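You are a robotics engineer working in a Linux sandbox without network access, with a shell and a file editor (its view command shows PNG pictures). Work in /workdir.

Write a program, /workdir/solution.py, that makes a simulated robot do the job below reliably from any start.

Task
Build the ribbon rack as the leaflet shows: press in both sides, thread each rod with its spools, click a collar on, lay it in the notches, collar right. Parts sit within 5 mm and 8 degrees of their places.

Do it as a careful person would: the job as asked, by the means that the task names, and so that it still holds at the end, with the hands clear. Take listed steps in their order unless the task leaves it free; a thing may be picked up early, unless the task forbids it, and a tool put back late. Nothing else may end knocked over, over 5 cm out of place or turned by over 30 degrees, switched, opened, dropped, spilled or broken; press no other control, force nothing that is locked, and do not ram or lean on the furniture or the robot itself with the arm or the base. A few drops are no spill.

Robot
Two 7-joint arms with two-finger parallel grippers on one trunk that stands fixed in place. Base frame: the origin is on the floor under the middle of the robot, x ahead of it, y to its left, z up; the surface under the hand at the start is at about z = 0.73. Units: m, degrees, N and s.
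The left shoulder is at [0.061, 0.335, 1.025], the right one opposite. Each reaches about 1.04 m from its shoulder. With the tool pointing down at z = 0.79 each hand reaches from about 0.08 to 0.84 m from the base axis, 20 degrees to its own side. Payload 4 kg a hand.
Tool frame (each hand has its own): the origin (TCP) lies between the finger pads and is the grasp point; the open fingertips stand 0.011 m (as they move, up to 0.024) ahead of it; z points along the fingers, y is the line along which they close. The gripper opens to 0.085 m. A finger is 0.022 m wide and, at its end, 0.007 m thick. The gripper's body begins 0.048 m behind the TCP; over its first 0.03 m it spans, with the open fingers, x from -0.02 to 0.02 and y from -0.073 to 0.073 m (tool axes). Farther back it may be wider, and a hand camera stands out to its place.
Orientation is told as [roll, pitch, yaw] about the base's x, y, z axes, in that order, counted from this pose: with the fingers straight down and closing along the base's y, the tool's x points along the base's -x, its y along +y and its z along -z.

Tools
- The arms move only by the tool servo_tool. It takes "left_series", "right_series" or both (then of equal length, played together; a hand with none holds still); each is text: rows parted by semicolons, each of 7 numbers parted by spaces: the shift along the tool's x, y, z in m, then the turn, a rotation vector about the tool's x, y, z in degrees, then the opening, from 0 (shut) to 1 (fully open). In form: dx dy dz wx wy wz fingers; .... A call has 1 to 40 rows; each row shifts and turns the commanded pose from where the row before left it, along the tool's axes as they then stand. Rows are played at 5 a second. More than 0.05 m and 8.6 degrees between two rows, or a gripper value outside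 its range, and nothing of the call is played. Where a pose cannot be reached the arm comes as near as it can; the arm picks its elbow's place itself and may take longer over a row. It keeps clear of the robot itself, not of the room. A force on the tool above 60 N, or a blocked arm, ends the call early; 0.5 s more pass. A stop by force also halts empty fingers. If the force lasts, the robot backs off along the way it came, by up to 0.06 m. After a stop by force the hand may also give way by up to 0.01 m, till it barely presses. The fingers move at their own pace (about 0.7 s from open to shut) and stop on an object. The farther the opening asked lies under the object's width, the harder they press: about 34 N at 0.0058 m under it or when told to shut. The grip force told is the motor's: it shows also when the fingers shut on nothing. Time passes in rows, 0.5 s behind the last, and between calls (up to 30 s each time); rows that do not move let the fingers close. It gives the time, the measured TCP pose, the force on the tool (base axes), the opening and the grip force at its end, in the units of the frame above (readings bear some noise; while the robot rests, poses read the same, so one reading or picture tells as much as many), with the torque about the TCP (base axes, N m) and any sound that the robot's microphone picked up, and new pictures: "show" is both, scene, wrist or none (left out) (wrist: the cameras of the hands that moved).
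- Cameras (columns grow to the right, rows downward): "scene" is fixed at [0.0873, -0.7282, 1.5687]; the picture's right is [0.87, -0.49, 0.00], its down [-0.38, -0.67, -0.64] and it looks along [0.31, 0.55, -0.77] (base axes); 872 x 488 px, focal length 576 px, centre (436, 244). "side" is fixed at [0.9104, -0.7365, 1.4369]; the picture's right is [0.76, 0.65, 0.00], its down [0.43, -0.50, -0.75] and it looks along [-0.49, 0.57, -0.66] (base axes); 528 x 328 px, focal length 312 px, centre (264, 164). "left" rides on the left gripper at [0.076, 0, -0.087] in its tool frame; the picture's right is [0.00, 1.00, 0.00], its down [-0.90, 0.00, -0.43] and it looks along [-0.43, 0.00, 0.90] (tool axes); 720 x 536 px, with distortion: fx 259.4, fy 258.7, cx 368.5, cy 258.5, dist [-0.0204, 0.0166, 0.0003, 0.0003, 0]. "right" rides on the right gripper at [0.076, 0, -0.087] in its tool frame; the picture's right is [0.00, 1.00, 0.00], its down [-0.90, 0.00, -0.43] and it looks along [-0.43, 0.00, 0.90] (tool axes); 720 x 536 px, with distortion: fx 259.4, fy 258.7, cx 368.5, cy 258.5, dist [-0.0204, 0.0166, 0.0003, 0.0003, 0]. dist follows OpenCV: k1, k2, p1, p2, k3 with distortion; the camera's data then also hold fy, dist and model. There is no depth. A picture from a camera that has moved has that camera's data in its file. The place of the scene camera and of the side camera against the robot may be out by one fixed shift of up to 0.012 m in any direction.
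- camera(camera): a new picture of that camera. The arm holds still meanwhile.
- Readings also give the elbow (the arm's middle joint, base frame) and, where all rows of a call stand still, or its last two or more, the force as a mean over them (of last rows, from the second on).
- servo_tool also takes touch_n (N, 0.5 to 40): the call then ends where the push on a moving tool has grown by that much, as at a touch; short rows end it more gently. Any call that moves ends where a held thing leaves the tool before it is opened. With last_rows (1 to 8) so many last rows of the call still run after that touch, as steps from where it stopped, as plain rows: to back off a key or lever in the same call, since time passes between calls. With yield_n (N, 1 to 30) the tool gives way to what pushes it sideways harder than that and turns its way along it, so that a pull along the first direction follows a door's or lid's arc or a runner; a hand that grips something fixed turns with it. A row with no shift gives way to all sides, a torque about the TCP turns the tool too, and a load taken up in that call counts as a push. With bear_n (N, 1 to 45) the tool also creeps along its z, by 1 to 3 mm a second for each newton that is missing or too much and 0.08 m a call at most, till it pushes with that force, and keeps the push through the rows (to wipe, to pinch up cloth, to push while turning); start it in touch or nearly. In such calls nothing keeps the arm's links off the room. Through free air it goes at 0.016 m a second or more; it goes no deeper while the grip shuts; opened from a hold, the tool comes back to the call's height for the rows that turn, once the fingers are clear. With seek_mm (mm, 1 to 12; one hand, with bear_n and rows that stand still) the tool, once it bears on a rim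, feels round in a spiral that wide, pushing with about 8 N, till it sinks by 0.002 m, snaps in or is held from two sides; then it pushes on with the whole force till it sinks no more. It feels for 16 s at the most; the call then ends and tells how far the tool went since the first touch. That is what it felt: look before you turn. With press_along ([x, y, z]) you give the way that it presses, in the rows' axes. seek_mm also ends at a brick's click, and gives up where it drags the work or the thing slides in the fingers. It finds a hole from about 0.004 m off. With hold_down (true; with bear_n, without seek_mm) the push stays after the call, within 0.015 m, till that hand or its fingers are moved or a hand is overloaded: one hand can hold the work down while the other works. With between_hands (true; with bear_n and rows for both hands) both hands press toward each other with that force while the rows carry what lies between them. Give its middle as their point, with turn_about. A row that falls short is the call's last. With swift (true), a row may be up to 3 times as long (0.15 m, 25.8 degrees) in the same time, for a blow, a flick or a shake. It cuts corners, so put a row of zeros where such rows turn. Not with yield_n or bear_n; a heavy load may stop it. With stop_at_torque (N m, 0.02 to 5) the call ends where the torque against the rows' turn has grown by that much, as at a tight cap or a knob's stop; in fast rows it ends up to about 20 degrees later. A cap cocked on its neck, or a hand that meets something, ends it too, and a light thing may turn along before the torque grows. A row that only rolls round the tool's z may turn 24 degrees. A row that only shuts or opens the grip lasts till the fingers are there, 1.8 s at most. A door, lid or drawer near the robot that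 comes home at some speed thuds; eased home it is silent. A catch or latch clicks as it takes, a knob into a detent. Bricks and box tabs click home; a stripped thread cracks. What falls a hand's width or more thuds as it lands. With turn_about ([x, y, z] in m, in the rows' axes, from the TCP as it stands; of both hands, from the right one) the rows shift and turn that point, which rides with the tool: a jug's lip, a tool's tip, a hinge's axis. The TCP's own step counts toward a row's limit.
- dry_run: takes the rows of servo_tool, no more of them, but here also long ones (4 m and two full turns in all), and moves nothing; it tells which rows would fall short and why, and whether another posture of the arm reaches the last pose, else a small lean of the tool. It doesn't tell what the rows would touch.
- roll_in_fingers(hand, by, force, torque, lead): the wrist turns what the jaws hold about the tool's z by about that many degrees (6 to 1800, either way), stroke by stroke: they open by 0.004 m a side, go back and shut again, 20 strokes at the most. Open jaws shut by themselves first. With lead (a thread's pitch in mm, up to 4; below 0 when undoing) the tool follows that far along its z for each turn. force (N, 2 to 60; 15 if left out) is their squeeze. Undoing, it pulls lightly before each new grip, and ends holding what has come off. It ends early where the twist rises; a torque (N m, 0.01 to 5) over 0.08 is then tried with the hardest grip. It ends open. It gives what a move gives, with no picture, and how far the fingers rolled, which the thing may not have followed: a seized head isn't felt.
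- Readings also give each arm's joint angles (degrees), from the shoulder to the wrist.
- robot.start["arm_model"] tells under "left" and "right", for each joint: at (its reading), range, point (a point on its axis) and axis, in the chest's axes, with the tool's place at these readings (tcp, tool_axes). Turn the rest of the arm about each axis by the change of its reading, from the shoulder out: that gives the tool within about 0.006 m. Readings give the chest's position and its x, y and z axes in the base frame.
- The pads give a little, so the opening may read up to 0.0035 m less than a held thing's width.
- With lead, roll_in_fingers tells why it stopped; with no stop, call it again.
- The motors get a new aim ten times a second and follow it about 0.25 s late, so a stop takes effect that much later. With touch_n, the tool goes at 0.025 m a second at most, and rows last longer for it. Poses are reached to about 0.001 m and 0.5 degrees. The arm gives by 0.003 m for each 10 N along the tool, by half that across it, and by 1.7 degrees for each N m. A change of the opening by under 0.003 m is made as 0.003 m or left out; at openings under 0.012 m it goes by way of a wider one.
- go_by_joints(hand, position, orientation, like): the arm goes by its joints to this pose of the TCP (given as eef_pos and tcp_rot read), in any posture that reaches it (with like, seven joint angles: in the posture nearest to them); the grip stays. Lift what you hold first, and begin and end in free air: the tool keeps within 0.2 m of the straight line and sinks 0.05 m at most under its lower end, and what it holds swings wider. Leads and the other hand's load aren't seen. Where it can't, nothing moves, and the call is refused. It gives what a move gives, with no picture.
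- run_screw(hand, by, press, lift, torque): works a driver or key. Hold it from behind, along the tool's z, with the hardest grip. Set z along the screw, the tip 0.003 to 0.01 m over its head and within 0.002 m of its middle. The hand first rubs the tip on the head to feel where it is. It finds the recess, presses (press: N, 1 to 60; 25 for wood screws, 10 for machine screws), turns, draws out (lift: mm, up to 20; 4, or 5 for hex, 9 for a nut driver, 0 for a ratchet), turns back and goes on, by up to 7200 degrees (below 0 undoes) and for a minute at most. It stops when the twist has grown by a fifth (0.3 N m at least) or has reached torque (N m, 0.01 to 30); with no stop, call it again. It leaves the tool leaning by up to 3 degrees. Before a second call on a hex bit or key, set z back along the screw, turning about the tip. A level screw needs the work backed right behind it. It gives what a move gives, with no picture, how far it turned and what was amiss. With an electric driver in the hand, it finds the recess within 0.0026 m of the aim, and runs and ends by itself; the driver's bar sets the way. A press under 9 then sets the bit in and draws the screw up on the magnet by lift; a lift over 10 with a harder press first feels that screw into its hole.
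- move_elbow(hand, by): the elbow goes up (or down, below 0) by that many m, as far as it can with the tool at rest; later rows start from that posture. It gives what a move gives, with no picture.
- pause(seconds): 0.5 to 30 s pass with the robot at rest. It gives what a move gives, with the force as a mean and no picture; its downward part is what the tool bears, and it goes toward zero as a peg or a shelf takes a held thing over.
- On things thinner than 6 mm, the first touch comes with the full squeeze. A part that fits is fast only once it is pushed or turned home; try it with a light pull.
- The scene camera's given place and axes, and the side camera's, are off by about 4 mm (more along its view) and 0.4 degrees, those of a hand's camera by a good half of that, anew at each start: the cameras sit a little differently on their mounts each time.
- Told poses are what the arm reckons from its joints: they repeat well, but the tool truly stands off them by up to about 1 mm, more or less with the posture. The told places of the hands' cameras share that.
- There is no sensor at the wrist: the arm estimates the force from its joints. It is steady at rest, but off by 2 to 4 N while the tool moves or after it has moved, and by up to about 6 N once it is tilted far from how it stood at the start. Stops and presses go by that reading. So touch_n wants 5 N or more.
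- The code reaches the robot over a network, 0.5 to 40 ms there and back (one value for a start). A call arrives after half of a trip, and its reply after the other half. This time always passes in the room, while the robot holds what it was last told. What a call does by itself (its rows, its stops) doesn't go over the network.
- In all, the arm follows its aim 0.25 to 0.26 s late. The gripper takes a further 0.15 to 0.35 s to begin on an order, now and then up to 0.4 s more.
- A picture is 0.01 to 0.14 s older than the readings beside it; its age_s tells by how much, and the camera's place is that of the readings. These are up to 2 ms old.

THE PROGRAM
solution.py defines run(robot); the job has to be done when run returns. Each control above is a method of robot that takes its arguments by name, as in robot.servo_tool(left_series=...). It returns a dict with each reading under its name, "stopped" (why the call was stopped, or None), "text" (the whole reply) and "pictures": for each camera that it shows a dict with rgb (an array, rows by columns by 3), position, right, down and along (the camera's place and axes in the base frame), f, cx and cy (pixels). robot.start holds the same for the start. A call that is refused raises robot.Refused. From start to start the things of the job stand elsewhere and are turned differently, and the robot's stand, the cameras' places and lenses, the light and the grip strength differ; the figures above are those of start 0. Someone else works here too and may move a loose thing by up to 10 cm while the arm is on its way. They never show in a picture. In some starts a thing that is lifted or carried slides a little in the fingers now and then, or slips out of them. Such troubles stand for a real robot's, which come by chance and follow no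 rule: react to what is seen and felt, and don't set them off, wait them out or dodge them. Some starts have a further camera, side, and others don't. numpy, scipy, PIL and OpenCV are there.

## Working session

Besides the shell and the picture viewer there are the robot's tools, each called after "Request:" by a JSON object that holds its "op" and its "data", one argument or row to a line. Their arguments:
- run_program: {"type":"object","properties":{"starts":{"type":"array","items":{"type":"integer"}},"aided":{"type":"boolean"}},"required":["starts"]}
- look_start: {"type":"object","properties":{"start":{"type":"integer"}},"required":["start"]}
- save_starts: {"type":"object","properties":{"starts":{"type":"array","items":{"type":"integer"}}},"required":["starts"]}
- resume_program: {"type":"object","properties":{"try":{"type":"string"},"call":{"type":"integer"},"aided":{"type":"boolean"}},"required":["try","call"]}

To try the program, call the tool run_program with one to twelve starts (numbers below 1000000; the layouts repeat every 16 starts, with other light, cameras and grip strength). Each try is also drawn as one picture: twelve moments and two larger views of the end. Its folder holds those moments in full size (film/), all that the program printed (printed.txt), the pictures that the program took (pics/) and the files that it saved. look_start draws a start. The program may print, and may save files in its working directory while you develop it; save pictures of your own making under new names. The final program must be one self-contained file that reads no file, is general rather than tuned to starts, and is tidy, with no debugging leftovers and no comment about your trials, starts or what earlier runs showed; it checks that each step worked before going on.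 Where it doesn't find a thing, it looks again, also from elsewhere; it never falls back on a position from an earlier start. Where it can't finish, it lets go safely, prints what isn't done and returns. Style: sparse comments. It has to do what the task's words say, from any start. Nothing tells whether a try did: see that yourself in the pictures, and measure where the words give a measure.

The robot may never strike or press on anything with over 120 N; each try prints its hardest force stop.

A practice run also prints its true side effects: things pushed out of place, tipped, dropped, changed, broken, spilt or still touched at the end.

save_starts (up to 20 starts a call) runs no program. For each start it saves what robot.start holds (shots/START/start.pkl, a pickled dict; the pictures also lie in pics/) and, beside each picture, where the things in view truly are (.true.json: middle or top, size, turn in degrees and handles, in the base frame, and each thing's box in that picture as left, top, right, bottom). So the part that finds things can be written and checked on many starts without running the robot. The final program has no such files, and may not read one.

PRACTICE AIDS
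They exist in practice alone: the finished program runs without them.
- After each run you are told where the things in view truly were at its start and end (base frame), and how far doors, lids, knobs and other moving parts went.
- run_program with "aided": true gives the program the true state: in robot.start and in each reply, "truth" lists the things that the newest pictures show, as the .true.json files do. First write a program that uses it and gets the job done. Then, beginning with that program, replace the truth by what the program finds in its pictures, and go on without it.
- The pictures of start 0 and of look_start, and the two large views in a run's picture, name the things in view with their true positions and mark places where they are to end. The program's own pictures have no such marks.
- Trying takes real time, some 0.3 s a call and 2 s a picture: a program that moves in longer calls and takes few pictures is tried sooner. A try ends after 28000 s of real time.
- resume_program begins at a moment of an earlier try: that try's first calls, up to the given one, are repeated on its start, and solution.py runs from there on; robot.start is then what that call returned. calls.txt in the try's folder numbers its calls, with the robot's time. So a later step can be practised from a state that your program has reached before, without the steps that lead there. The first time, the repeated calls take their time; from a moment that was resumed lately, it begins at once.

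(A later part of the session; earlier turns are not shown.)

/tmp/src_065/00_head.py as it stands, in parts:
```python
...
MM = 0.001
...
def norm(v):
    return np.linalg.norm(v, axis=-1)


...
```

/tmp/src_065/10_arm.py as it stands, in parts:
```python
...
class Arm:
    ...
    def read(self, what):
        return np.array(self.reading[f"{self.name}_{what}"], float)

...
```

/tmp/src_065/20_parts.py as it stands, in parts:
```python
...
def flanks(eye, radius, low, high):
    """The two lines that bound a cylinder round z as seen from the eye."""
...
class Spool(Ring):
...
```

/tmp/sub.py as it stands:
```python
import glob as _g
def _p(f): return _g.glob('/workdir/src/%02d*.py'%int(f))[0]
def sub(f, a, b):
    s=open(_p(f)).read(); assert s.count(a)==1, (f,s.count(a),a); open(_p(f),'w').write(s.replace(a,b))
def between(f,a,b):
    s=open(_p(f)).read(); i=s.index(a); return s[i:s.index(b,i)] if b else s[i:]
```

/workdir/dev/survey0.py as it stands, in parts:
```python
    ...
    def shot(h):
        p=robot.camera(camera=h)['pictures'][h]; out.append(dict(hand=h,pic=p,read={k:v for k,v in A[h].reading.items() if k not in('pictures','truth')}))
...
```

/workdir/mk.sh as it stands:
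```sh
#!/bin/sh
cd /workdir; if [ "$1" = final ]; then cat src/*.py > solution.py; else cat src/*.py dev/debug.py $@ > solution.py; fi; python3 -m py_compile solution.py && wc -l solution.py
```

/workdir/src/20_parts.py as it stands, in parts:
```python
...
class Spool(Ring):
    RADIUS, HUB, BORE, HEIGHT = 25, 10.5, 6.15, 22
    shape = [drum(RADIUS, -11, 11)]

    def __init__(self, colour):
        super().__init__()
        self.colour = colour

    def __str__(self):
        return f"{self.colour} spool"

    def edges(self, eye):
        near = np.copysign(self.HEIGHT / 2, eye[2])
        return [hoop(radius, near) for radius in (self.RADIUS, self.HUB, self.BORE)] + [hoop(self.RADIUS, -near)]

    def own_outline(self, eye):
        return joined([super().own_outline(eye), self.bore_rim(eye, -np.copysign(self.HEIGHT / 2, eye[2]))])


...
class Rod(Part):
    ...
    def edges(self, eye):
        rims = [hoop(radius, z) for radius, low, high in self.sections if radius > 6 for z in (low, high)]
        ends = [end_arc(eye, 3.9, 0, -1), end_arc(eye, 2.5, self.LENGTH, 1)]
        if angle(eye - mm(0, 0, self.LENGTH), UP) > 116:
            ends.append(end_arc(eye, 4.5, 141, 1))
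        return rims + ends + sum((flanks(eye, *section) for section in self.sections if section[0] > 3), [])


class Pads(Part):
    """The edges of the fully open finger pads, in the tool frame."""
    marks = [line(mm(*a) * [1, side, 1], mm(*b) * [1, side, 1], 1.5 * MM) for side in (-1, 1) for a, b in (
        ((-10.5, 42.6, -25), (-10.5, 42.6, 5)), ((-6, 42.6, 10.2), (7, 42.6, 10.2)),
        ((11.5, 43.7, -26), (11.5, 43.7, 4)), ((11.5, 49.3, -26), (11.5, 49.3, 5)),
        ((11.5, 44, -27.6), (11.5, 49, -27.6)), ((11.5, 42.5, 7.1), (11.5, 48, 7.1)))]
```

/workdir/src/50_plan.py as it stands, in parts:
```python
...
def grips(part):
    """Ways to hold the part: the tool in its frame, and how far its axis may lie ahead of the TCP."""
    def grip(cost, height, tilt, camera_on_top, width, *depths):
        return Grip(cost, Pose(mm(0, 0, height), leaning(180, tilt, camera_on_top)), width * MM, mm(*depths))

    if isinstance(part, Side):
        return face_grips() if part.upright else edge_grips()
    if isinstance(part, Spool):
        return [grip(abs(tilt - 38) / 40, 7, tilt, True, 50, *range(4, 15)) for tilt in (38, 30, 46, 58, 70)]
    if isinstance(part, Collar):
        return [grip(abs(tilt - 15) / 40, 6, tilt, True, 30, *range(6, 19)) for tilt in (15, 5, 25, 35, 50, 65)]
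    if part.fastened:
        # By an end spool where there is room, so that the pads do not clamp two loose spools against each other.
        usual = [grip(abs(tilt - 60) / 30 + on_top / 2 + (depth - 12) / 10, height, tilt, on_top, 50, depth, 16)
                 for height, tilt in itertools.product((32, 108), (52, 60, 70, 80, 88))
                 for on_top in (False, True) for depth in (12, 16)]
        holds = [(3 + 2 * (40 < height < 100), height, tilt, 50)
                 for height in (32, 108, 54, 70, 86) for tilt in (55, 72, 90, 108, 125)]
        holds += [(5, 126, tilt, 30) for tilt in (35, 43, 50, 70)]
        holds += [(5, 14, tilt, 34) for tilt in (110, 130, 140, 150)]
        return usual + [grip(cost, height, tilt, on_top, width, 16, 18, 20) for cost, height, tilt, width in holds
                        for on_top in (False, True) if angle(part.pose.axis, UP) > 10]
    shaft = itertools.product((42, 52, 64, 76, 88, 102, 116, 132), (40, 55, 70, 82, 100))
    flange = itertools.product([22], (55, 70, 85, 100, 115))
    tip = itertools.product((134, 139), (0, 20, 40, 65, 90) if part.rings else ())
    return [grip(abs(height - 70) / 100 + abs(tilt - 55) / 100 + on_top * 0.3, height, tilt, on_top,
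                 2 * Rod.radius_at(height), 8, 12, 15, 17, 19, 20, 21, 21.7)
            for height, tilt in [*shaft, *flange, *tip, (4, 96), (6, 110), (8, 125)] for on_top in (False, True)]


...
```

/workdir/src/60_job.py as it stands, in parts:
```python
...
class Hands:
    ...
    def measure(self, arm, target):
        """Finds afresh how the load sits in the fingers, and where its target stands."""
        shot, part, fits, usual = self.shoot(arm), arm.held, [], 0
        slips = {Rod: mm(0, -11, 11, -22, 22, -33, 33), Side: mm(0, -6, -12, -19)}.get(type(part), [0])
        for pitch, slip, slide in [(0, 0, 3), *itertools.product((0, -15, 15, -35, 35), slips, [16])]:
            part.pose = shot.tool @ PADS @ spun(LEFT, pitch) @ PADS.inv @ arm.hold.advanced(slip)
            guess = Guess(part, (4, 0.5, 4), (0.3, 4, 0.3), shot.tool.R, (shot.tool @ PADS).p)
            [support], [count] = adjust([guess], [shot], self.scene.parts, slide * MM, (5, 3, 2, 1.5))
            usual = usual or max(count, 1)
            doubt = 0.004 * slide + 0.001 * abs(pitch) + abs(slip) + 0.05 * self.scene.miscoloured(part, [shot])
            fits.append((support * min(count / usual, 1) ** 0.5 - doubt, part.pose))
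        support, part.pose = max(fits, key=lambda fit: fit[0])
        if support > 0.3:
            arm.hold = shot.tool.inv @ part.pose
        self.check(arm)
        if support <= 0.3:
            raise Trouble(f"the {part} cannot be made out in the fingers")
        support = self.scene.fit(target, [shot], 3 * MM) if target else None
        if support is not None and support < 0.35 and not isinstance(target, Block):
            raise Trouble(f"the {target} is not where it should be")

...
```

```bash
cd /workdir && python3 - <<'E'
exec(open('/tmp/sub.py').read())
sub(20,'''    RADIUS, HUB, BORE, HEIGHT = 25, 10.5, 6.15, 22
''','''    RADIUS, HUB, BORE, HEIGHT, RIBBON = 25, 10.5, 6.15, 22, 23.6
''')
sub(20,'''        return rims + ends + sum((flanks(eye, *section) for section in self.sections if section[0] > 3), [])
''','''        return rims + ends + sum((flanks(eye, *section) for section in self.sections if section[0] > 3), [])

    def own_outline(self, eye):
        """Between a spool's rims it is the ribbon that bounds it."""
        points, tangents = super().own_outline(eye)
        points[(tangents[:, 2] > 0.9) & (norm(points[:, :2]) > Spool.RIBBON * MM), :2] *= Spool.RIBBON / Spool.RADIUS
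        return points, tangents
''')
sub(50,'''        usual = [grip(abs(tilt - 60) / 30 + on_top / 2 + (depth - 12) / 10, height, tilt, on_top, 50, depth, 16)
                 for height, tilt in itertools.product((32, 108), (52, 60, 70, 80, 88))
                 for on_top in (False, True) for depth in (12, 16)]
''','''        usual = [grip(cost + abs(tilt - 60) / 30 + (depth - 12) / 10, height, tilt, on_top, 50, depth, 16)
                 for cost, height, on_top in ((0, 32, False), (0, 108, False), (0.3, 108, True), (1.3, 32, True))
                 for tilt in (52, 60, 70, 80, 88) for depth in (12, 16)]
''')
sub(60,'''        for pitch, slip, slide in [(0, 0, 3), *itertools.product((0, -15, 15, -35, 35), slips, [16])]:
''','''        wobble = 1.5 if isinstance(part, Rod) and part.fastened else 0.3
        unmoved = [(pitch, 0, 3) for pitch in ((0, -2.5, 2.5) if wobble > 1 else [0])]
        for pitch, slip, slide in [*unmoved, *itertools.product((0, -15, 15, -35, 35), slips, [16])]:
''')
sub(60,'''(4, 0.5, 4), (0.3, 4, 0.3), shot.tool.R''','''(4, 0.5, 4), (wobble, 4, wobble), shot.tool.R''')
E
awk 'length>120' src/*.py; ./mk.sh
```

```text
2404 solution.py
```

Request:
{"op": "run_program", "data": {
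  "starts": [168,169,170,171,172,176,177,190]
}}

```text
start 168: the program ran to its end; ended at 966 s after 529 calls; force stops 0; side effects: none; picture: runs/066_start168/film.png
truly, at the start (base frame, m): spool rod middle [0.565, 0.102, 0.758], turned -112.0 degrees; red ribbon spool middle [0.564, -0.25, 0.75], turned -90.0 degrees; gold ribbon spool middle [0.564, 0.355, 0.75], turned -90.0 degrees; green ribbon spool middle [0.558, -0.376, 0.75], turned -169.0 degrees; white ribbon spool middle [0.703, 0.285, 0.75], turned 96.0 degrees; spool rod middle [0.569, 0.135, 0.815], turned -89.0 degrees; blue ribbon spool middle [0.469, 0.27, 0.75], turned -90.0 degrees; white ribbon spool middle [0.433, -0.324, 0.75], turned 117.0 degrees; pink ribbon spool middle [0.435, 0.343, 0.75], turned 35.0 degrees; red ribbon spool middle [0.733, 0.356, 0.75], turned 89.0 degrees; spool rod middle [0.669, 0.135, 0.815], turned -90.0 degrees; green ribbon spool middle [0.563, 0.257, 0.75], turned -7.0 degrees; pink ribbon spool middle [0.434, -0.244, 0.75], turned 11.0 degrees; gold ribbon spool middle [0.635, -0.404, 0.75], turned -74.0 degrees; blue ribbon spool middle [0.691, -0.242, 0.75], turned 1.0 degrees; stepped rack side middle [0.579, -0.125, 0.787], turned -90.0 degrees
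truly, at the end (base frame, m): spool rod middle [0.642, 0.001, 0.829], turned 180.0 degrees; red ribbon spool middle [0.581, -0.031, 0.812], turned 0.0 degrees; gold ribbon spool middle [0.642, -0.007, 0.828], turned 180.0 degrees; green ribbon spool middle [0.519, -0.01, 0.796], turned 180.0 degrees; white ribbon spool middle [0.581, 0.013, 0.812], turned 180.0 degrees; spool rod middle [0.581, 0.001, 0.813], turned 0.0 degrees; blue ribbon spool middle [0.581, 0.036, 0.812], turned 0.0 degrees; white ribbon spool middle [0.519, -0.031, 0.796], turned 180.0 degrees; pink ribbon spool middle [0.581, -0.009, 0.812], turned 0.0 degrees; red ribbon spool middle [0.519, 0.035, 0.796], turned 0.0 degrees; spool rod middle [0.519, 0.0, 0.797], turned 0.0 degrees; green ribbon spool middle [0.643, 0.036, 0.828], turned 180.0 degrees; pink ribbon spool middle [0.643, 0.014, 0.828], turned 0.0 degrees; gold ribbon spool middle [0.519, 0.012, 0.796], turned 0.0 degrees; blue ribbon spool middle [0.642, -0.03, 0.828], turned 0.0 degrees; stepped rack side middle [0.581, 0.063, 0.795], turned -90.0 degrees
OK ['182:the right arm fell short']

start 169: the program ran to its end; ended at 1001 s after 540 calls; force stops 0; side effects: none; picture: runs/066_start169/film.png
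truly, at the start (base frame, m): spool rod middle [0.512, 0.288, 0.751], turned 156.0 degrees; red ribbon spool middle [0.617, -0.216, 0.75], turned -160.0 degrees; gold ribbon spool middle [0.614, 0.405, 0.75], turned -90.0 degrees; green ribbon spool middle [0.645, -0.358, 0.75], turned 129.0 degrees; white ribbon spool middle [0.727, 0.356, 0.75], turned 101.0 degrees; spool rod middle [0.619, 0.185, 0.815], turned -89.0 degrees; blue ribbon spool middle [0.491, 0.327, 0.75], turned 11.0 degrees; white ribbon spool middle [0.555, -0.383, 0.75], turned 32.0 degrees; pink ribbon spool middle [0.519, 0.405, 0.75], turned -90.0 degrees; red ribbon spool middle [0.708, 0.444, 0.75], turned 55.0 degrees; spool rod middle [0.634, 0.229, 0.751], turned 76.0 degrees; green ribbon spool middle [0.614, 0.32, 0.75], turned -90.0 degrees; pink ribbon spool middle [0.519, -0.2, 0.75], turned -90.0 degrees; gold ribbon spool middle [0.768, -0.344, 0.75], turned -50.0 degrees; blue ribbon spool middle [0.799, -0.209, 0.75], turned 46.0 degrees; stepped rack side middle [0.629, -0.075, 0.787], turned -90.0 degrees
truly, at the end (base frame, m): spool rod middle [0.568, 0.05, 0.797], turned 180.0 degrees; red ribbon spool middle [0.568, 0.085, 0.796], turned 180.0 degrees; gold ribbon spool middle [0.568, 0.062, 0.796], turned 0.0 degrees; green ribbon spool middle [0.692, 0.085, 0.828], turned 180.0 degrees; white ribbon spool middle [0.63, 0.062, 0.812], turned 180.0 degrees; spool rod middle [0.631, 0.05, 0.813], turned 0.0 degrees; blue ribbon spool middle [0.631, 0.084, 0.812], turned 0.0 degrees; white ribbon spool middle [0.568, 0.019, 0.796], turned 0.0 degrees; pink ribbon spool middle [0.63, 0.04, 0.812], turned 0.0 degrees; red ribbon spool middle [0.63, 0.018, 0.812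], turned 0.0 degrees; spool rod middle [0.692, 0.05, 0.829], turned 180.0 degrees; green ribbon spool middle [0.568, 0.04, 0.796], turned 0.0 degrees; pink ribbon spool middle [0.692, 0.062, 0.828], turned 180.0 degrees; gold ribbon spool middle [0.692, 0.04, 0.828], turned 180.0 degrees; blue ribbon spool middle [0.692, 0.018, 0.828], turned 0.0 degrees; stepped rack side middle [0.631, 0.112, 0.795], turned -90.0 degrees
OK ['312:the gold spool slipped out of the fingers']

start 170: the program ran to its end; ended at 970 s after 515 calls; force stops 0; side effects: none; picture: runs/066_start170/film.png
truly, at the start (base frame, m): spool rod middle [0.419, -0.015, 0.815], turned -90.0 degrees; red ribbon spool middle [0.491, -0.385, 0.75], turned 152.0 degrees; gold ribbon spool middle [0.514, 0.205, 0.75], turned -90.0 degrees; green ribbon spool middle [0.562, -0.568, 0.75], turned 75.0 degrees; white ribbon spool middle [0.663, 0.129, 0.75], turned 143.0 degrees; spool rod middle [0.519, -0.014, 0.815], turned -94.0 degrees; blue ribbon spool middle [0.431, 0.109, 0.75], turned -179.0 degrees; white ribbon spool middle [0.459, -0.507, 0.75], turned -78.0 degrees; pink ribbon spool middle [0.409, 0.276, 0.75], turned 160.0 degrees; red ribbon spool middle [0.625, 0.287, 0.75], turned -81.0 degrees; spool rod middle [0.513, -0.041, 0.751], turned 70.0 degrees; green ribbon spool middle [0.514, 0.12, 0.75], turned -90.0 degrees; pink ribbon spool middle [0.419, -0.4, 0.75], turned -90.0 degrees; gold ribbon spool middle [0.704, -0.427, 0.75], turned 86.0 degrees; blue ribbon spool middle [0.577, -0.396, 0.75], turned 145.0 degrees; stepped rack side middle [0.529, -0.275, 0.787], turned -90.0 degrees
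truly, at the end (base frame, m): spool rod middle [0.592, -0.151, 0.829], turned 180.0 degrees; red ribbon spool middle [0.468, -0.114, 0.796], turned -180.0 degrees; gold ribbon spool middle [0.467, -0.136, 0.796], turned 0.0 degrees; green ribbon spool middle [0.592, -0.116, 0.828], turned 0.0 degrees; white ribbon spool middle [0.531, -0.138, 0.812], turned 0.0 degrees; spool rod middle [0.53, -0.15, 0.813], turned 180.0 degrees; blue ribbon spool middle [0.531, -0.115, 0.812], turned 180.0 degrees; white ribbon spool middle [0.468, -0.181, 0.796], turned 0.0 degrees; pink ribbon spool middle [0.592, -0.139, 0.828], turned 180.0 degrees; red ribbon spool middle [0.53, -0.181, 0.812], turned 180.0 degrees; spool rod middle [0.467, -0.15, 0.797], turned 0.0 degrees; green ribbon spool middle [0.467, -0.158, 0.796], turned 0.0 degrees; pink ribbon spool middle [0.53, -0.16, 0.812], turned 0.0 degrees; gold ribbon spool middle [0.592, -0.16, 0.828], turned 0.0 degrees; blue ribbon spool middle [0.592, -0.182, 0.828], turned 180.0 degrees; stepped rack side middle [0.53, -0.088, 0.795], turned -90.0 degrees
OK ['671:the red spool slipped out of the fingers']

start 171: the program ran to its end; ended at 946 s after 516 calls; force stops 0; side effects: none; picture: runs/066_start171/film.png
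truly, at the start (base frame, m): spool rod middle [0.469, 0.035, 0.815], turned -90.0 degrees; red ribbon spool middle [0.541, -0.338, 0.75], turned 157.0 degrees; gold ribbon spool middle [0.564, 0.255, 0.75], turned -90.0 degrees; green ribbon spool middle [0.553, -0.447, 0.75], turned -33.0 degrees; white ribbon spool middle [0.659, 0.17, 0.75], turned -90.0 degrees; spool rod middle [0.569, 0.035, 0.815], turned -90.0 degrees; blue ribbon spool middle [0.489, 0.188, 0.75], turned -99.0 degrees; white ribbon spool middle [0.435, -0.516, 0.75], turned 11.0 degrees; pink ribbon spool middle [0.469, 0.255, 0.75], turned -90.0 degrees; red ribbon spool middle [0.71, 0.344, 0.749], turned -159.0 degrees; spool rod middle [0.636, 0.04, 0.811], turned -93.0 degrees; green ribbon spool middle [0.564, 0.17, 0.75], turned -90.0 degrees; pink ribbon spool middle [0.435, -0.409, 0.75], turned 16.0 degrees; gold ribbon spool middle [0.688, -0.448, 0.75], turned 122.0 degrees; blue ribbon spool middle [0.633, -0.355, 0.75], turned -135.0 degrees; stepped rack side middle [0.579, -0.225, 0.787], turned -90.0 degrees
truly, at the end (base frame, m): spool rod middle [0.642, -0.1, 0.829], turned -180.0 degrees; red ribbon spool middle [0.519, -0.065, 0.796], turned 180.0 degrees; gold ribbon spool middle [0.519, -0.088, 0.796], turned 0.0 degrees; green ribbon spool middle [0.519, -0.109, 0.796], turned 0.0 degrees; white ribbon spool middle [0.581, -0.087, 0.812], turned 0.0 degrees; spool rod middle [0.581, -0.099, 0.813], turned 0.0 degrees; blue ribbon spool middle [0.581, -0.064, 0.812], turned 0.0 degrees; white ribbon spool middle [0.519, -0.131, 0.796], turned 180.0 degrees; pink ribbon spool middle [0.642, -0.088, 0.828], turned -180.0 degrees; red ribbon spool middle [0.581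, -0.131, 0.812], turned 180.0 degrees; spool rod middle [0.519, -0.1, 0.797], turned 0.0 degrees; green ribbon spool middle [0.642, -0.066, 0.828], turned -180.0 degrees; pink ribbon spool middle [0.581, -0.109, 0.812], turned 180.0 degrees; gold ribbon spool middle [0.642, -0.11, 0.828], turned -180.0 degrees; blue ribbon spool middle [0.642, -0.132, 0.828], turned -180.0 degrees; stepped rack side middle [0.58, -0.038, 0.795], turned -90.0 degrees
OK ['550:the collar slipped out of the fingers']

start 172: the program ran to its end; ended at 950 s after 533 calls; force stops 0; side effects: none; picture: runs/066_start172/film.png
truly, at the start (base frame, m): spool rod middle [0.519, -0.015, 0.815], turned -90.0 degrees; red ribbon spool middle [0.571, -0.406, 0.75], turned -55.0 degrees; gold ribbon spool middle [0.614, 0.205, 0.75], turned -90.0 degrees; green ribbon spool middle [0.596, -0.533, 0.75], turned -47.0 degrees; white ribbon spool middle [0.761, 0.13, 0.75], turned 64.0 degrees; spool rod middle [0.715, -0.044, 0.751], turned -126.0 degrees; blue ribbon spool middle [0.525, 0.166, 0.75], turned 47.0 degrees; white ribbon spool middle [0.51, -0.554, 0.75], turned -178.0 degrees; pink ribbon spool middle [0.499, 0.261, 0.75], turned 59.0 degrees; red ribbon spool middle [0.72, 0.228, 0.75], turned 95.0 degrees; spool rod middle [0.719, -0.015, 0.815], turned -90.0 degrees; green ribbon spool middle [0.614, 0.12, 0.75], turned -90.0 degrees; pink ribbon spool middle [0.452, -0.389, 0.75], turned 92.0 degrees; gold ribbon spool middle [0.712, -0.572, 0.75], turned 5.0 degrees; blue ribbon spool middle [0.709, -0.4, 0.75], turned -90.0 degrees; stepped rack side middle [0.629, -0.275, 0.787], turned -90.0 degrees
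truly, at the end (base frame, m): spool rod middle [0.691, -0.15, 0.829], turned 180.0 degrees; red ribbon spool middle [0.567, -0.115, 0.796], turned 0.0 degrees; gold ribbon spool middle [0.567, -0.137, 0.796], turned 0.0 degrees; green ribbon spool middle [0.691, -0.115, 0.828], turned 0.0 degrees; white ribbon spool middle [0.629, -0.136, 0.812], turned 0.0 degrees; spool rod middle [0.629, -0.148, 0.813], turned 180.0 degrees; blue ribbon spool middle [0.691, -0.182, 0.828], turned 0.0 degrees; white ribbon spool middle [0.568, -0.182, 0.796], turned 0.0 degrees; pink ribbon spool middle [0.691, -0.137, 0.828], turned 0.0 degrees; red ribbon spool middle [0.629, -0.179, 0.812], turned 0.0 degrees; spool rod middle [0.567, -0.151, 0.797], turned 0.0 degrees; green ribbon spool middle [0.567, -0.159, 0.796], turned 0.0 degrees; pink ribbon spool middle [0.629, -0.158, 0.812], turned 0.0 degrees; gold ribbon spool middle [0.69, -0.16, 0.828], turned 0.0 degrees; blue ribbon spool middle [0.629, -0.114, 0.812], turned 180.0 degrees; stepped rack side middle [0.629, -0.088, 0.795], turned -90.0 degrees
OK ['576:the collar slipped out of the fingers']

start 176: the program ran to its end; ended at 1123 s after 586 calls; force stops 0; side effects: none; picture: runs/066_start176/film.png
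truly, at the start (base frame, m): spool rod middle [0.455, -0.018, 0.811], turned 141.0 degrees; red ribbon spool middle [0.481, -0.388, 0.75], turned -80.0 degrees; gold ribbon spool middle [0.514, 0.205, 0.75], turned -90.0 degrees; green ribbon spool middle [0.499, -0.501, 0.75], turned -68.0 degrees; white ribbon spool middle [0.67, 0.106, 0.75], turned -86.0 degrees; spool rod middle [0.515, -0.015, 0.816], turned -90.0 degrees; blue ribbon spool middle [0.419, 0.12, 0.75], turned -90.0 degrees; white ribbon spool middle [0.407, -0.539, 0.75], turned 93.0 degrees; pink ribbon spool middle [0.399, 0.287, 0.75], turned 99.0 degrees; red ribbon spool middle [0.691, 0.238, 0.75], turned 144.0 degrees; spool rod middle [0.559, -0.013, 0.802], turned 135.0 degrees; green ribbon spool middle [0.514, 0.12, 0.75], turned -90.0 degrees; pink ribbon spool middle [0.348, -0.382, 0.75], turned 157.0 degrees; gold ribbon spool middle [0.616, -0.51, 0.75], turned -109.0 degrees; blue ribbon spool middle [0.641, -0.407, 0.75], turned 169.0 degrees; stepped rack side middle [0.529, -0.275, 0.787], turned -90.0 degrees
truly, at the end (base frame, m): spool rod middle [0.592, -0.15, 0.829], turned 0.0 degrees; red ribbon spool middle [0.468, -0.115, 0.796], turned 0.0 degrees; gold ribbon spool middle [0.592, -0.16, 0.828], turned 180.0 degrees; green ribbon spool middle [0.468, -0.159, 0.796], turned 0.0 degrees; white ribbon spool middle [0.53, -0.138, 0.812], turned 180.0 degrees; spool rod middle [0.53, -0.151, 0.813], turned 180.0 degrees; blue ribbon spool middle [0.591, -0.182, 0.828], turned 180.0 degrees; white ribbon spool middle [0.468, -0.181, 0.796], turned 180.0 degrees; pink ribbon spool middle [0.592, -0.138, 0.828], turned 0.0 degrees; red ribbon spool middle [0.53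, -0.182, 0.812], turned 0.0 degrees; spool rod middle [0.468, -0.15, 0.797], turned 180.0 degrees; green ribbon spool middle [0.592, -0.116, 0.828], turned 180.0 degrees; pink ribbon spool middle [0.53, -0.16, 0.812], turned 180.0 degrees; gold ribbon spool middle [0.468, -0.136, 0.796], turned 0.0 degrees; blue ribbon spool middle [0.53, -0.116, 0.812], turned 180.0 degrees; stepped rack side middle [0.53, -0.211, 0.795], turned -90.0 degrees
OK ['309:the blue spool is not where it should be', '697:there is no way to put the rod in its place', '697:there is no way to put the rod in its place']

start 177: the program ran to its end; ended at 1080 s after 563 calls; force stops 0; side effects: none; picture: runs/066_start177/film.png
truly, at the start (base frame, m): spool rod middle [0.401, 0.08, 0.811], turned -26.0 degrees; red ribbon spool middle [0.439, -0.31, 0.75], turned 85.0 degrees; gold ribbon spool middle [0.464, 0.305, 0.75], turned -90.0 degrees; green ribbon spool middle [0.442, -0.483, 0.75], turned -22.0 degrees; white ribbon spool middle [0.536, 0.231, 0.75], turned 11.0 degrees; spool rod middle [0.469, 0.085, 0.815], turned -90.0 degrees; blue ribbon spool middle [0.369, 0.22, 0.75], turned -90.0 degrees; white ribbon spool middle [0.299, -0.452, 0.75], turned 173.0 degrees; pink ribbon spool middle [0.391, 0.296, 0.75], turned -177.0 degrees; red ribbon spool middle [0.658, 0.272, 0.75], turned -37.0 degrees; spool rod middle [0.637, 0.095, 0.796], turned -93.0 degrees; green ribbon spool middle [0.464, 0.22, 0.75], turned -90.0 degrees; pink ribbon spool middle [0.344, -0.336, 0.75], turned -168.0 degrees; gold ribbon spool middle [0.572, -0.453, 0.75], turned 44.0 degrees; blue ribbon spool middle [0.6, -0.341, 0.75], turned -125.0 degrees; stepped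 rack side middle [0.479, -0.175, 0.787], turned -90.0 degrees
truly, at the end (base frame, m): spool rod middle [0.543, -0.05, 0.829], turned 180.0 degrees; red ribbon spool middle [0.419, -0.016, 0.796], turned -180.0 degrees; gold ribbon spool middle [0.543, -0.06, 0.828], turned 180.0 degrees; green ribbon spool middle [0.419, -0.06, 0.796], turned 0.0 degrees; white ribbon spool middle [0.481, -0.037, 0.812], turned 0.0 degrees; spool rod middle [0.481, -0.049, 0.813], turned 0.0 degrees; blue ribbon spool middle [0.543, -0.081, 0.828], turned 180.0 degrees; white ribbon spool middle [0.419, -0.082, 0.796], turned 0.0 degrees; pink ribbon spool middle [0.543, -0.038, 0.828], turned 0.0 degrees; red ribbon spool middle [0.481, -0.08, 0.812], turned 0.0 degrees; spool rod middle [0.419, -0.05, 0.797], turned -180.0 degrees; green ribbon spool middle [0.543, -0.015, 0.828], turned 180.0 degrees; pink ribbon spool middle [0.481, -0.059, 0.812], turned 180.0 degrees; gold ribbon spool middle [0.419, -0.038, 0.796], turned -180.0 degrees; blue ribbon spool middle [0.481, -0.015, 0.812], turned 0.0 degrees; stepped rack side middle [0.48, 0.012, 0.795], turned -90.0 degrees
OK ['753:the green spool is not where it should be', '957:the rod is not where it should be']

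start 190: the program ran to its end; ended at 952 s after 482 calls; force stops 0; side effects: none; picture: runs/066_start190/film.png
truly, at the start (base frame, m): spool rod middle [0.446, -0.081, 0.765], turned -138.0 degrees; red ribbon spool middle [0.464, -0.4, 0.75], turned -90.0 degrees; gold ribbon spool middle [0.461, 0.229, 0.75], turned 10.0 degrees; green ribbon spool middle [0.445, -0.561, 0.75], turned 136.0 degrees; white ribbon spool middle [0.668, 0.126, 0.75], turned -178.0 degrees; spool rod middle [0.469, -0.014, 0.815], turned -91.0 degrees; blue ribbon spool middle [0.369, 0.12, 0.75], turned -90.0 degrees; white ribbon spool middle [0.298, -0.474, 0.75], turned -117.0 degrees; pink ribbon spool middle [0.369, 0.205, 0.75], turned -90.0 degrees; red ribbon spool middle [0.565, 0.28, 0.75], turned -123.0 degrees; spool rod middle [0.475, -0.041, 0.766], turned -40.0 degrees; green ribbon spool middle [0.464, 0.12, 0.75], turned -90.0 degrees; pink ribbon spool middle [0.355, -0.386, 0.75], turned -69.0 degrees; gold ribbon spool middle [0.558, -0.57, 0.75], turned -178.0 degrees; blue ribbon spool middle [0.581, -0.393, 0.75], turned -75.0 degrees; stepped rack side middle [0.479, -0.275, 0.787], turned -90.0 degrees
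truly, at the end (base frame, m): spool rod middle [0.418, -0.15, 0.797], turned 180.0 degrees; red ribbon spool middle [0.418, -0.115, 0.796], turned 180.0 degrees; gold ribbon spool middle [0.417, -0.137, 0.796], turned 0.0 degrees; green ribbon spool middle [0.418, -0.159, 0.796], turned -180.0 degrees; white ribbon spool middle [0.48, -0.136, 0.812], turned 180.0 degrees; spool rod middle [0.479, -0.149, 0.813], turned 0.0 degrees; blue ribbon spool middle [0.54, -0.183, 0.828], turned 180.0 degrees; white ribbon spool middle [0.417, -0.181, 0.796], turned -1.0 degrees; pink ribbon spool middle [0.54, -0.139, 0.828], turned 180.0 degrees; red ribbon spool middle [0.479, -0.18, 0.812], turned 179.0 degrees; spool rod middle [0.54, -0.151, 0.829], turned 180.0 degrees; green ribbon spool middle [0.54, -0.116, 0.828], turned 180.0 degrees; pink ribbon spool middle [0.48, -0.157, 0.812], turned 0.0 degrees; gold ribbon spool middle [0.54, -0.161, 0.828], turned 180.0 degrees; blue ribbon spool middle [0.48, -0.114, 0.812], turned 0.0 degrees; stepped rack side middle [0.479, -0.211, 0.795], turned -90.0 degrees
OK []
```

```bash
cd /workdir; cp -r src /tmp/src_066; awk '$1>660 && $1<860' runs/066_start176/log.txt | cut -c1-210 | head -70; echo ======; awk '$1>900' runs/066_start177/log.txt | cut -c1-210 | head -60; echo =====; for r in runs/066_*; do sed -n '/ LAY rod/,/THREAD\|INSPECT/p' $r/log.txt | grep "measure\|TAKE" | cut -c1-110 | sed "s/^/${r#*start} /"; done
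```

```text
 661.2 LAY rod
 661.2   TAKE rod [ -7.4 136.2  75.4] 3.95 left az83 tilt60 cam-0.9 in part [ 1.4 13.8 40. ] open 66
 676.3   shot 65 left bias [-1.3  0.2 -0.4] j [  1.  55. -14.  96. -67.  54. -36.]
 676.3   fit rod 73/226 moved [ 0.3 -0.6 -0. ] tilt 0.0
 697.7   shot 66 left bias [-1.3  0.5  0. ] j [-67.  69.  -6.  57.  66.  87. 157.]
 697.7   fit base 69/168 moved [-1.9  0.6 -0.5] tilt 0.1
 697.7   measure az213 tilt64 cam+0.3 hold [ 0.2  0.4 -2.6] [ 0.1 -4.7 -0.5] gap 49.5 supports 26/194 24/218 24/202 20/148 19/263 23/158 69/168
 697.7 TROUBLE lay there is no way to put the rod in its place
 697.7 LAY rod
 697.7 TROUBLE lay there is no way to put the rod in its place
 697.7 PUT_AWAY <<run_path>.Arm object at 0x7f3030087230>
 713.1   shot 67 left bias [-1.7 -0.  -0.2] j [ -1.  58. -14.  90. -58.  55. -42.]
 713.1   fit block 60/44 moved [-1.2  1.  -0.7] tilt 0.0
 713.1   measure az77 tilt55 cam-0.8 hold [ 3.1  0.1 -2.1] [ 0.3  0.9 -0.5] gap 49.5 supports 23/172 23/124 24/202 24/132 22/243 26/133 60/44
 717.7      left [ -6.5 143.   67.7] F [-0.3  3.7  1.4] gap 49.5 
 719.5      left [ -6.2 142.8  62.6] F [1.1 2.9 3. ] gap 49.5 stopped in row 6 (left hand): the force on the tool changed by as much as was asked; the commanded pose now lies on the row's line, as far along as 
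 721.0      left [ -6.5 143.5  83. ] F [ 1.6  3.5 -0.3] gap 49.5 
 722.5      left [ -5.9 144.3  67.1] F [-0.5  2.2  1.2] gap 49.5 
 724.4      left [ -5.5 145.1  62.3] F [-0.5  3.5  3.6] gap 49.5 stopped in row 7 (left hand): the force on the tool changed by as much as was asked; the commanded pose now lies on the row's line, as far along 
 725.9      left [ -4.9 145.3  83.1] F [-0.1  3.7  0.3] gap 49.5 
 727.4      left [ -7.6 141.9  68.1] F [-0.9  2.1  1.2] gap 49.5 
 729.1      left [ -6.  141.5  62.4] F [-0.3  1.9  2.4] gap 49.5 stopped in row 6 (left hand): the force on the tool changed by as much as was asked; the commanded pose now lies on the row's line, as far along 
 730.7      left [ -6.  142.   82.9] F [-0.3  3.1 -1.6] gap 49.5 
 732.2      left [ -7.6 144.1  67.6] F [-0.2  2.  -0.4] gap 49.5 
 734.0      left [ -7.6 143.7  62.5] F [0.  3.  0.5] gap 49.5 stopped in row 6 (left hand): the force on the tool changed by as much as was asked; the commanded pose now lies on the row's line, as far along as 
 735.5      left [ -7.8 144.   83.1] F [0.1 3.1 0. ] gap 49.5 
 737.0      left [ -4.6 143.   67.7] F [1.6 2.6 0.5] gap 49.5 
 738.7      left [ -4.8 142.5  62.3] F [0.9 3.7 2.5] gap 49.5 stopped in row 6 (left hand): the force on the tool changed by as much as was asked; the commanded pose now lies on the row's line, as far along as 
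 740.2      left [ -4.8 143.1  83.7] F [-0.5  2.9  0.7] gap 49.5 
 741.7      left [ -6.1 146.7  67.1] F [0.2 2.5 1. ] gap 49.5 
 743.8      left [ -5.1 146.2  56.4] F [0.3 3.7 0.1] gap 49.5 
 745.5      left [ -5.2 146.9  45.2] F [0.9 4.6 3.1] gap 49.5 
 745.5   lower None
 748.5   shot 68 left bias [-1.5 -0.2 -0.3] j [ -0.  57. -15.  90. -58.  56. -42.]
 748.5   fit rod 76/217 moved [-1.6  0.3 -1.2] tilt 0.0
 748.5 LOOK_AGAIN
 758.6   shot 69 left bias [-1.   0.2 -0.1] j [-24.  30. -47.  92.  50.  72. 123.]
 768.4   shot 70 left bias [-0.9  0.2 -0.1] j [ -35.   34.   20.   80.   -8.   70. -120.]
 770.6   shot 71 left bias [-1.1  0.2 -0.4] j [ -21.   36.   12.   74.  -35.   74. -119.]
 776.1   shot 72 left bias [-1.2  0.1 -0.6] j [-16.  47. -16.  46.  -2.  88.  15.]
 783.7   shot 73 right bias [ 1.2 -1.1 -0.8] j [  1.  31.  19.  76.   4.  78. -92.]
 786.6   shot 74 right bias [ 0.8 -0.3 -0.4] j [ -25.    4.    8.  116.   27.   59. -170.]
 790.9   shot 75 right bias [ 0.6 -0.4 -0.6] j [  41.   22.  -24.  101.  -42.   56. -138.]
 801.2   shot 76 right bias [ 0.3 -0.3 -0.6] j [ 35.  38.  35.  65.  39.  88. 106.]
 801.2   review 54/44 0/0 58/44 91/36 0/0 0/0 76/44 82/44 69/1784 75/1455 78/1715 70/649 89/439 87/506 77/304 82/352 79/133 lost
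 801.2   search
 801.2 LAY rod
 801.2   TAKE rod [ -7.  135.4  75.4] 3.88 right az165 tilt60 cam-0.9 in part [-13.2   4.3  40. ] open 66
 820.5   shot 77 right bias [ 0.6 -0.5  0.1] j [ 76.  51.  16. 111. -84.  47. -23.]
 820.5   fit rod 74/227 moved [ 1.1 -0.1  0.2] tilt 0.5
 844.0   shot 78 right bias [ 0.9 -0.4 -0.1] j [ 33.  38.  30. 138. 134.  54. 143.]
 844.0   fit base 73/171 moved [ 0.5 -0.2  0.2] tilt 0.1
 844.0   measure az220 tilt50 cam+0.4 hold [ 0.6 -0.1  0. ] [-0.5  2.9  1.1] gap 49.5 supports 20/203 26/215 20/191 23/146 17/246 24/145 73/171
 848.8   shot 79 right bias [ 1.2 -0.2 -0.3] j [ 33.  32.  27. 132. 124.  39. 157.]
 848.8   fit base 74/159 moved [0.3 0.2 0.1] tilt 0.1
 848.8   measure az221 tilt43 cam+0.4 hold [ 0.6 -0.2 -1.1] [-0.1 -1.   0.5] gap 49.5 supports 22/209 29/218 20/203 25/125 21/236 24/149 74/159
 853.4      right [ -1.7  33.2 107.9] F [ 1.2  2.3 -2.1] gap 49.5 
 855.5      right [-2.8 33.4 97.4] F [ 2.5  2.1 -2.3] gap 49.5 
 856.8      right [-2.8 33.4 93.1] F [ 2.4  2.5 -2. ] gap 49.5 
 856.8   lower None
======
 906.4   shot 82 right bias [-0.2 -0.8 -0.7] j [ 46.  36.  16.  80.  18.  51. -26.]
 906.4   fit rod 95/47 moved [ 0.8  0.2 -0.5] tilt 0.0
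 906.4   measure az230 tilt15 cam+0.3 hold [-1.2 -0.   2. ] [ 0.  -1.6  0. ] gap 30.0 supports 85/58 85/58 75/65 85/57 81/57 58/40 95/47
 908.8      right [ 93.  134.  182.8] F [ 0.  -2.6  1.4] gap 30.0 
 910.9      right [ 92.3 133.5 171.6] F [ 0.2 -1.5  1.5] gap 30.0 
 913.1      right [ 92.7 133.4 149.4] F [-0.1 -1.1 -0.3] gap 30.0 
 913.1   lower None
 916.1   shot 83 right bias [-0.3 -1.  -0.5] j [ 46.  41.  17.  72.  20.  53. -25.]
 916.1   fit rod 58/242 moved [-0.1  0.1  0.2] tilt 0.0
 916.1 CLICK_COLLAR rod
 922.7      right [ 95.2 136.2 157. ] F [-0.9 -2.6 -0.7] gap 14.5 
 923.9      right [ 95.2 136.  154.6] F [-0.5 -0.7 -0.4] gap 14.5 
 925.0      right [ 95.4 136.3 154.5] F [-0.2 -1.8  3.9] gap 14.5 
 926.1      right [ 95.5 136.2 154.5] F [-1.3 -1.7  7. ] gap 14.5 
 927.2      right [ 96.2 136.6 154.5] F [-2.1 -2.3 10.6] gap 14.5 
 928.4      right [ 96.4 137.  154.5] F [-2.5 -2.6 13. ] gap 14.5 
 929.5      right [ 96.6 137.1 154.4] F [-1.7 -1.9 16. ] gap 14.5 
 930.6      right [ 96.6 137.4 154.2] F [-1.7 -2.3 18.4] gap 14.5 
 931.8      right [ 97.2 138.  154.3] F [-2.5 -1.3 22.5] gap 14.5 
 932.9      right [ 97.6 138.4 154.2] F [-3.1 -1.4 25.4] gap 14.5 
 934.0      right [ 97.2 138.6 153.9] F [-1.7 -2.6 28.2] gap 14.9 
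 935.2      right [ 97.4 138.5 153.4] F [-3.2 -4.3 30.2] gap 14.9  heard: snap
 936.5      right [ 96.7 137.1 153.4] F [ 0.6 -2.7 14.6] gap 14.5 
 937.6      right [ 96.2 136.6 153.5] F [ 1.3 -1.2  4.8] gap 14.5 
 938.8      right [ 96.3 136.3 153.7] F [ 1.4 -0.8  3.4] gap 14.5 
 938.8   press True
 940.3 LAY rod
 940.3   TAKE rod [ 94.6 136.3  75.9] 3.89 left az102 tilt88 cam-1.0 in part [ -2.5  11.7 108.4] open 66
 957.5   shot 84 left bias [-0.7  1.   0.2] j [ 28.  67. -29. 104. -79.  63. -17.]
 957.5   fit rod 34/158 moved [0. 0. 0.] tilt 0.0
 957.5   take failed: ['[ 96.7 137.1 153.4] F[ 0.6 -2.7 14.6] g14.5', '[ 96.2 136.6 153.5] F[ 1.3 -1.2  4.8] g14.5', '[ 96.3 136.3 153.7] F[ 1.4 -0.8  3.4] g14.5', '[ 95.5 135.9 190.9] F[-0.4 -1.1  0.7] g14.5',
 957.5 TROUBLE lay the rod is not where it should be
 957.5 LOOK_AGAIN
 967.1   shot 85 left bias [-0.7  0.7 -0.1] j [ -3.  29. -68. 108.  49.  76. 131.]
 978.0   shot 86 left bias [-0.4  0.7 -0.1] j [ -17.   24.   15.   92.   -8.   68. -134.]
 980.1   shot 87 left bias [-0.3  0.8  0.1] j [  -4.   31.    7.   83.  -32.   78. -121.]
 984.4   shot 88 left bias [-1.1  1.   0. ] j [-20.  38. -14.  58.   6.  93. -46.]
 992.1   shot 89 right bias [ 0.  -0.9 -0. ] j [  1.  30.   8.  78.   3.  82. -96.]
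 995.8   shot 90 right bias [ 0.6 -0.4 -0.4] j [  -2.    4.  -13.  112.   -1.   60. -169.]
 998.9   shot 91 right bias [ 0.2 -0.5 -0.3] j [  45.   23.  -27.   96.  -40.   57. -119.]
1008.8   shot 92 right bias [-0.2 -0.3 -0.4] j [ 42.  37.  28.  67.  37.  82. 117.]
1008.8   review 81/44 79/44 79/44 94/44 0/0 92/44 68/44 97/44 77/1618 76/1862 74/1397 73/1417 lost
1008.8   search
1008.8 LAY rod
1008.8   TAKE rod [ 94.5 136.2  75.7] 3.91 left az97 tilt60 cam-0.9 in part [-1.4 13.8 40. ] open 66
1029.0   shot 93 left bias [-0.5  0.7  0.2] j [ 16.  55. -18. 100. -68.  50. -35.]
1029.0   fit rod 76/232 moved [-0.   1.4 -1.2] tilt 0.3
1050.5   shot 94 left bias [-0.7  0.4 -0.3] j [-50.  59. -40.  88.  71.  94. 144.]
1050.5   fit base 77/169 moved [-0.6  0.6 -1. ] tilt 0.1
1050.5   measure az220 tilt49 cam+0.4 hold [ 0.7 -0.1 -0.5] [-0.6  2.1  1.2] gap 50.2 supports 24/199 29/212 25/195 29/122 21/245 25/124 77/169
1055.4      left [-66.2  32.8  90.5] F [-1.6  5.9 -0.8] gap 50.2 
1057.5      left [-66.1  33.6  79. ] F [-2.5  4.8 -1.9] gap 50.2 
1059.3      left [-66.   33.2  67.1] F [-1.2  6.9  0.2] gap 50.2 
1059.3   lower None
1062.5   shot 95 left bias [-0.5  0.5 -0.2] j [-52.  58. -41.  92.  69.  93. 138.]
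1062.5   fit rod 68/227 moved [-0.1 -0.3 -0.6] tilt 91.0
1062.5 INSPECT
1066.5   shot 96 left bias [-0.5  0.8 -0. ] j [-45.  51. -35.  52.  46.  97.  92.]
1069.2   shot 97 left bias [-0.4  1.1 -0.1] j [ 12.  28. -67. 110.  44.  36. 104.]
1072.0   shot 98 left bias [-0.6  1.4 -0.2] j [-11.  56. -53.  50.  27.  91. 101.]
=====
168  439.0   TAKE rod [-106.4  136.    75.8] 2.83 left az203 tilt88 cam-1.0 in part [-11.   -4.9 108.4] open 66
168  465.1   measure az194 tilt6 cam+0.0 hold [0.9 0.5 1. ] [ 0.  -2.9 -0.5] gap 49.7 supports 19/229 18/237 19/20
168  469.2   measure az219 tilt7 cam+0.1 hold [ 0.  0. -0.] [-0. -0. -0.] gap 49.7 supports 19/231 17/248 19/211 2
168  656.1   TAKE rod [ -4.5 135.4  76.7] 3.37 left az102 tilt59 cam-0.9 in part [-2.9 13.6 40. ] open 66
168  694.5   measure az213 tilt69 cam+0.2 hold [ 1.8 -0.  -3.1] [-0.4  1.1  0.7] gap 49.9 supports 25/188 19/196 2
168  897.1   TAKE rod [ 93.9 135.5  76.8] 3.27 left az90 tilt59 cam-0.9 in part [ 0.  13.9 40. ] open 66
168  934.1   measure az216 tilt59 cam+0.3 hold [ 0.6 -0.1 -0.1] [-0.8  2.   1.5] gap 49.9 supports 24/190 28/211 2
168  938.3   measure az214 tilt57 cam+0.3 hold [-0.1 -0.   0.1] [-0.1  0.1  0.2] gap 49.9 supports 22/203 27/212 2
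169  469.0   TAKE rod [-105.9  137.1   77. ] 2.83 right az198 tilt59 cam-0.9 in part [-13.2  -4.3  40. ] open 66
169  498.5   measure az269 tilt29 cam+0.5 hold [ 0.9  0.1 -2. ] [ 0.2  2.2 -0.5] gap 49.6 supports 23/176 28/181 2
169  688.9   TAKE rod [ -6.3 137.8  77.8] 3.36 left az126 tilt60 cam-0.9 in part [-8.1 11.2 40. ] open 66
169  725.5   measure az212 tilt69 cam+0.2 hold [ 1.5  0.5 -2.2] [-0.2  0.2 -0.1] gap 49.6 supports 22/209 27/208 1
169  930.4   TAKE rod [ 93.7 136.8  78.8] 3.26 left az89 tilt60 cam-0.9 in part [-0.  13.9 40. ] open 66
169  966.1   measure az215 tilt59 cam+0.3 hold [ 0.6 -0.2 -0.8] [-0.7  1.8  1.4] gap 49.6 supports 23/210 25/220 1
170  401.8   TAKE rod [-104.8  135.9   76.7] 2.57 right az173 tilt60 cam-0.9 in part [-10.3   1.1  38. ] open 66
170  428.9   measure az269 tilt30 cam+0.5 hold [ 0.2 -0.2 -0.4] [-0.1  2.7  0.2] gap 49.6 supports 27/171 27/194 2
170  607.3   TAKE rod [ -5.9 135.7  76.8] 3.86 right az167 tilt59 cam-0.9 in part [-13.6   2.9  40. ] open 66
170  644.7   measure az220 tilt50 cam+0.4 hold [ 1.3 -0.3 -2.2] [-0.9  1.   1.8] gap 50.0 supports 22/201 29/215 2
170  901.0   TAKE rod [ 94.4 135.1  77.3] 4.47 left az89 tilt87 cam-1.0 in part [  0.   12.  108.4] open 66
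170  939.7   measure az182 tilt42 cam+0.0 hold [ 0.8 -0.1  1.5] [ 0.1 -2.  -1.5] gap 49.6 supports 18/215 19/235 1
171  363.7   TAKE rod [-105.6  134.2   76.4] 2.54 right az179 tilt60 cam-0.9 in part [-10.4   0.   38. ] open 66
171  390.4   measure az267 tilt30 cam+0.5 hold [ 0.8  0.1 -0.5] [ 0.   3.1 -0.1] gap 49.6 supports 27/197 24/200 2
171  394.4   measure az269 tilt27 cam+0.5 hold [ 0.1 -0.1 -0.1] [-0.1  0.3  0.2] gap 49.6 supports 19/195 26/215 2
171  646.0   TAKE rod [ -5.4 134.6  76. ] 3.62 left az95 tilt59 cam-0.9 in part [-1.4 13.8 40. ] open 66
171  683.6   measure az212 tilt69 cam+0.2 hold [ 1.7 -0.4 -2.4] [-0.6  2.   1.5] gap 49.6 supports 20/205 21/215 1
171  687.9   measure az210 tilt68 cam+0.2 hold [-0.3  0.   0. ] [-0.  -0.6 -0. ] gap 49.6 supports 22/193 18/227 1
171  877.6   TAKE rod [ 94.  134.4  77.2] 3.78 left az83 tilt59 cam-0.9 in part [ 1.4 13.8 40. ] open 66
171  915.6   measure az215 tilt59 cam+0.3 hold [ 0.7 -0.3 -1.1] [-0.2  1.3  0.8] gap 49.6 supports 27/212 26/221 2
172  406.2   TAKE rod [-105.1  135.5   76.6] 2.55 right az174 tilt60 cam-0.9 in part [-10.3   1.1  38. ] open 66
172  432.5   measure az269 tilt30 cam+0.5 hold [ 1.4 -0.1 -0.9] [ 0.2  2.1 -0.3] gap 50.0 supports 22/178 28/178 2
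172  662.9   TAKE rod [ -6.6 134.2  76.7] 3.75 right az161 tilt60 cam-0.9 in part [-13.2   4.3  40. ] open 66
172  702.6   measure az220 tilt49 cam+0.4 hold [ 0.1  0.1 -0.9] [-0.2 -0.5  0.3] gap 49.6 supports 24/199 27/208 2
172  887.2   TAKE rod [ 94.5 137.6  76.4] 3.91 left az89 tilt79 cam+1.0 in part [  0.   11.8 110.1] open 66
172  918.2   measure az193 tilt48 cam-0.1 hold [-1.9 -0.2  1.7] [-0.3  1.8 -1.8] gap 49.6 supports 29/88 34/82 46/
172  922.4   measure az197 tilt43 cam-0.2 hold [-0.3  0.   0.3] [-0.  -0.1 -0. ] gap 49.6 supports 30/87 28/89 41/
176  443.3   TAKE rod [-104.5  135.5   76.3] 2.55 right az174 tilt59 cam-0.9 in part [-10.3   1.1  38. ] open 66
176  470.0   measure az270 tilt29 cam+0.5 hold [ 0.6  0.  -0.9] [ 0.2  2.8 -0.3] gap 49.5 supports 25/189 25/202 1
176  473.6   measure az270 tilt27 cam+0.5 hold [-0.   0.  -0.1] [-0.  -0.1  0. ] gap 49.5 supports 23/176 26/207 2
176  661.2   TAKE rod [ -7.4 136.2  75.4] 3.95 left az83 tilt60 cam-0.9 in part [ 1.4 13.8 40. ] open 66
176  697.7   measure az213 tilt64 cam+0.3 hold [ 0.2  0.4 -2.6] [ 0.1 -4.7 -0.5] gap 49.5 supports 26/194 24/218 2
176  713.1   measure az77 tilt55 cam-0.8 hold [ 3.1  0.1 -2.1] [ 0.3  0.9 -0.5] gap 49.5 supports 23/172 23/124 24
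176  801.2   TAKE rod [ -7.  135.4  75.4] 3.88 right az165 tilt60 cam-0.9 in part [-13.2   4.3  40. ] open 66
176  844.0   measure az220 tilt50 cam+0.4 hold [ 0.6 -0.1  0. ] [-0.5  2.9  1.1] gap 49.5 supports 20/203 26/215 2
176  848.8   measure az221 tilt43 cam+0.4 hold [ 0.6 -0.2 -1.1] [-0.1 -1.   0.5] gap 49.5 supports 22/209 29/218 2
176 1034.1   TAKE rod [ 95.1 136.1  75.4] 4.72 left az96 tilt87 cam-1.0 in part [ -1.7  15.9 108.6] open 66
176 1074.0   measure az183 tilt42 cam+0.0 hold [ 0.6 -0.3  0.4] [ 0.3 -1.8 -2.2] gap 49.5 supports 25/221 29/237 1
176 1091.3   measure az192 tilt18 cam+0.1 hold [-0.   0.3  0.1] [-0.3 -0.8  1.2] gap 49.5 supports 16/225 29/239 2
177  394.1   TAKE rod [-105.1  136.    75. ] 2.65 right az191 tilt60 cam-0.9 in part [-10.2  -2.2  38. ] open 66
177  420.4   measure az269 tilt29 cam+0.5 hold [ 0.6 -0.1 -0.3] [ 0.   3.  -0.1] gap 49.5 supports 23/165 27/175 2
177  424.2   measure az269 tilt26 cam+0.5 hold [0.1 0.  0.1] [-0.   0.3  0. ] gap 49.5 supports 25/181 24/204 20/1
177  610.7   TAKE rod [ -5.8 137.1  74.9] 3.55 left az90 tilt60 cam-0.9 in part [ 0.  13.9 40. ] open 66
177  641.8   measure az217 tilt54 cam+0.3 hold [ 0.9  0.5 -3.7] [-0.2 -3.6 -0.2] gap 50.2 supports 25/212 28/219 2
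177  646.6   measure az219 tilt60 cam+0.3 hold [ 0.3  0.1 -0.4] [-0.  -0.1  0. ] gap 50.2 supports 27/188 24/116 2
177  940.3   TAKE rod [ 94.6 136.3  75.9] 3.89 left az102 tilt88 cam-1.0 in part [ -2.5  11.7 108.4] open 66
177 1008.8   TAKE rod [ 94.5 136.2  75.7] 3.91 left az97 tilt60 cam-0.9 in part [-1.4 13.8 40. ] open 66
177 1050.5   measure az220 tilt49 cam+0.4 hold [ 0.7 -0.1 -0.5] [-0.6  2.1  1.2] gap 50.2 supports 24/199 29/212 2
190  417.0   TAKE rod [-106.4  135.7   75.3] 2.60 right az173 tilt60 cam-0.9 in part [-10.3   1.1  38. ] open 66
190  444.0   measure az269 tilt29 cam+0.5 hold [ 0.4 -0.1 -0.3] [ 0.2  2.6 -0.5] gap 49.6 supports 27/188 27/217 2
190  634.8   TAKE rod [ -5.9 134.6  76.2] 5.05 left az89 tilt87 cam-1.0 in part [ -0.   12.  108.4] open 66
190  670.5   measure az183 tilt41 cam+0.0 hold [ 0.5 -0.2  0.4] [ 0.1 -1.9 -1.3] gap 49.6 supports 21/212 24/242 1
190  881.7   TAKE rod [ 93.6 137.1  76.9] 5.35 right az155 tilt87 cam-1.0 in part [-14.6   6.5 108.6] open 66
190  907.3   measure az184 tilt24 cam+0.0 hold [ 0.6 -0.3  0.6] [ 0.3 -1.9 -1.4] gap 50.0 supports 20/214 29/236 1
```

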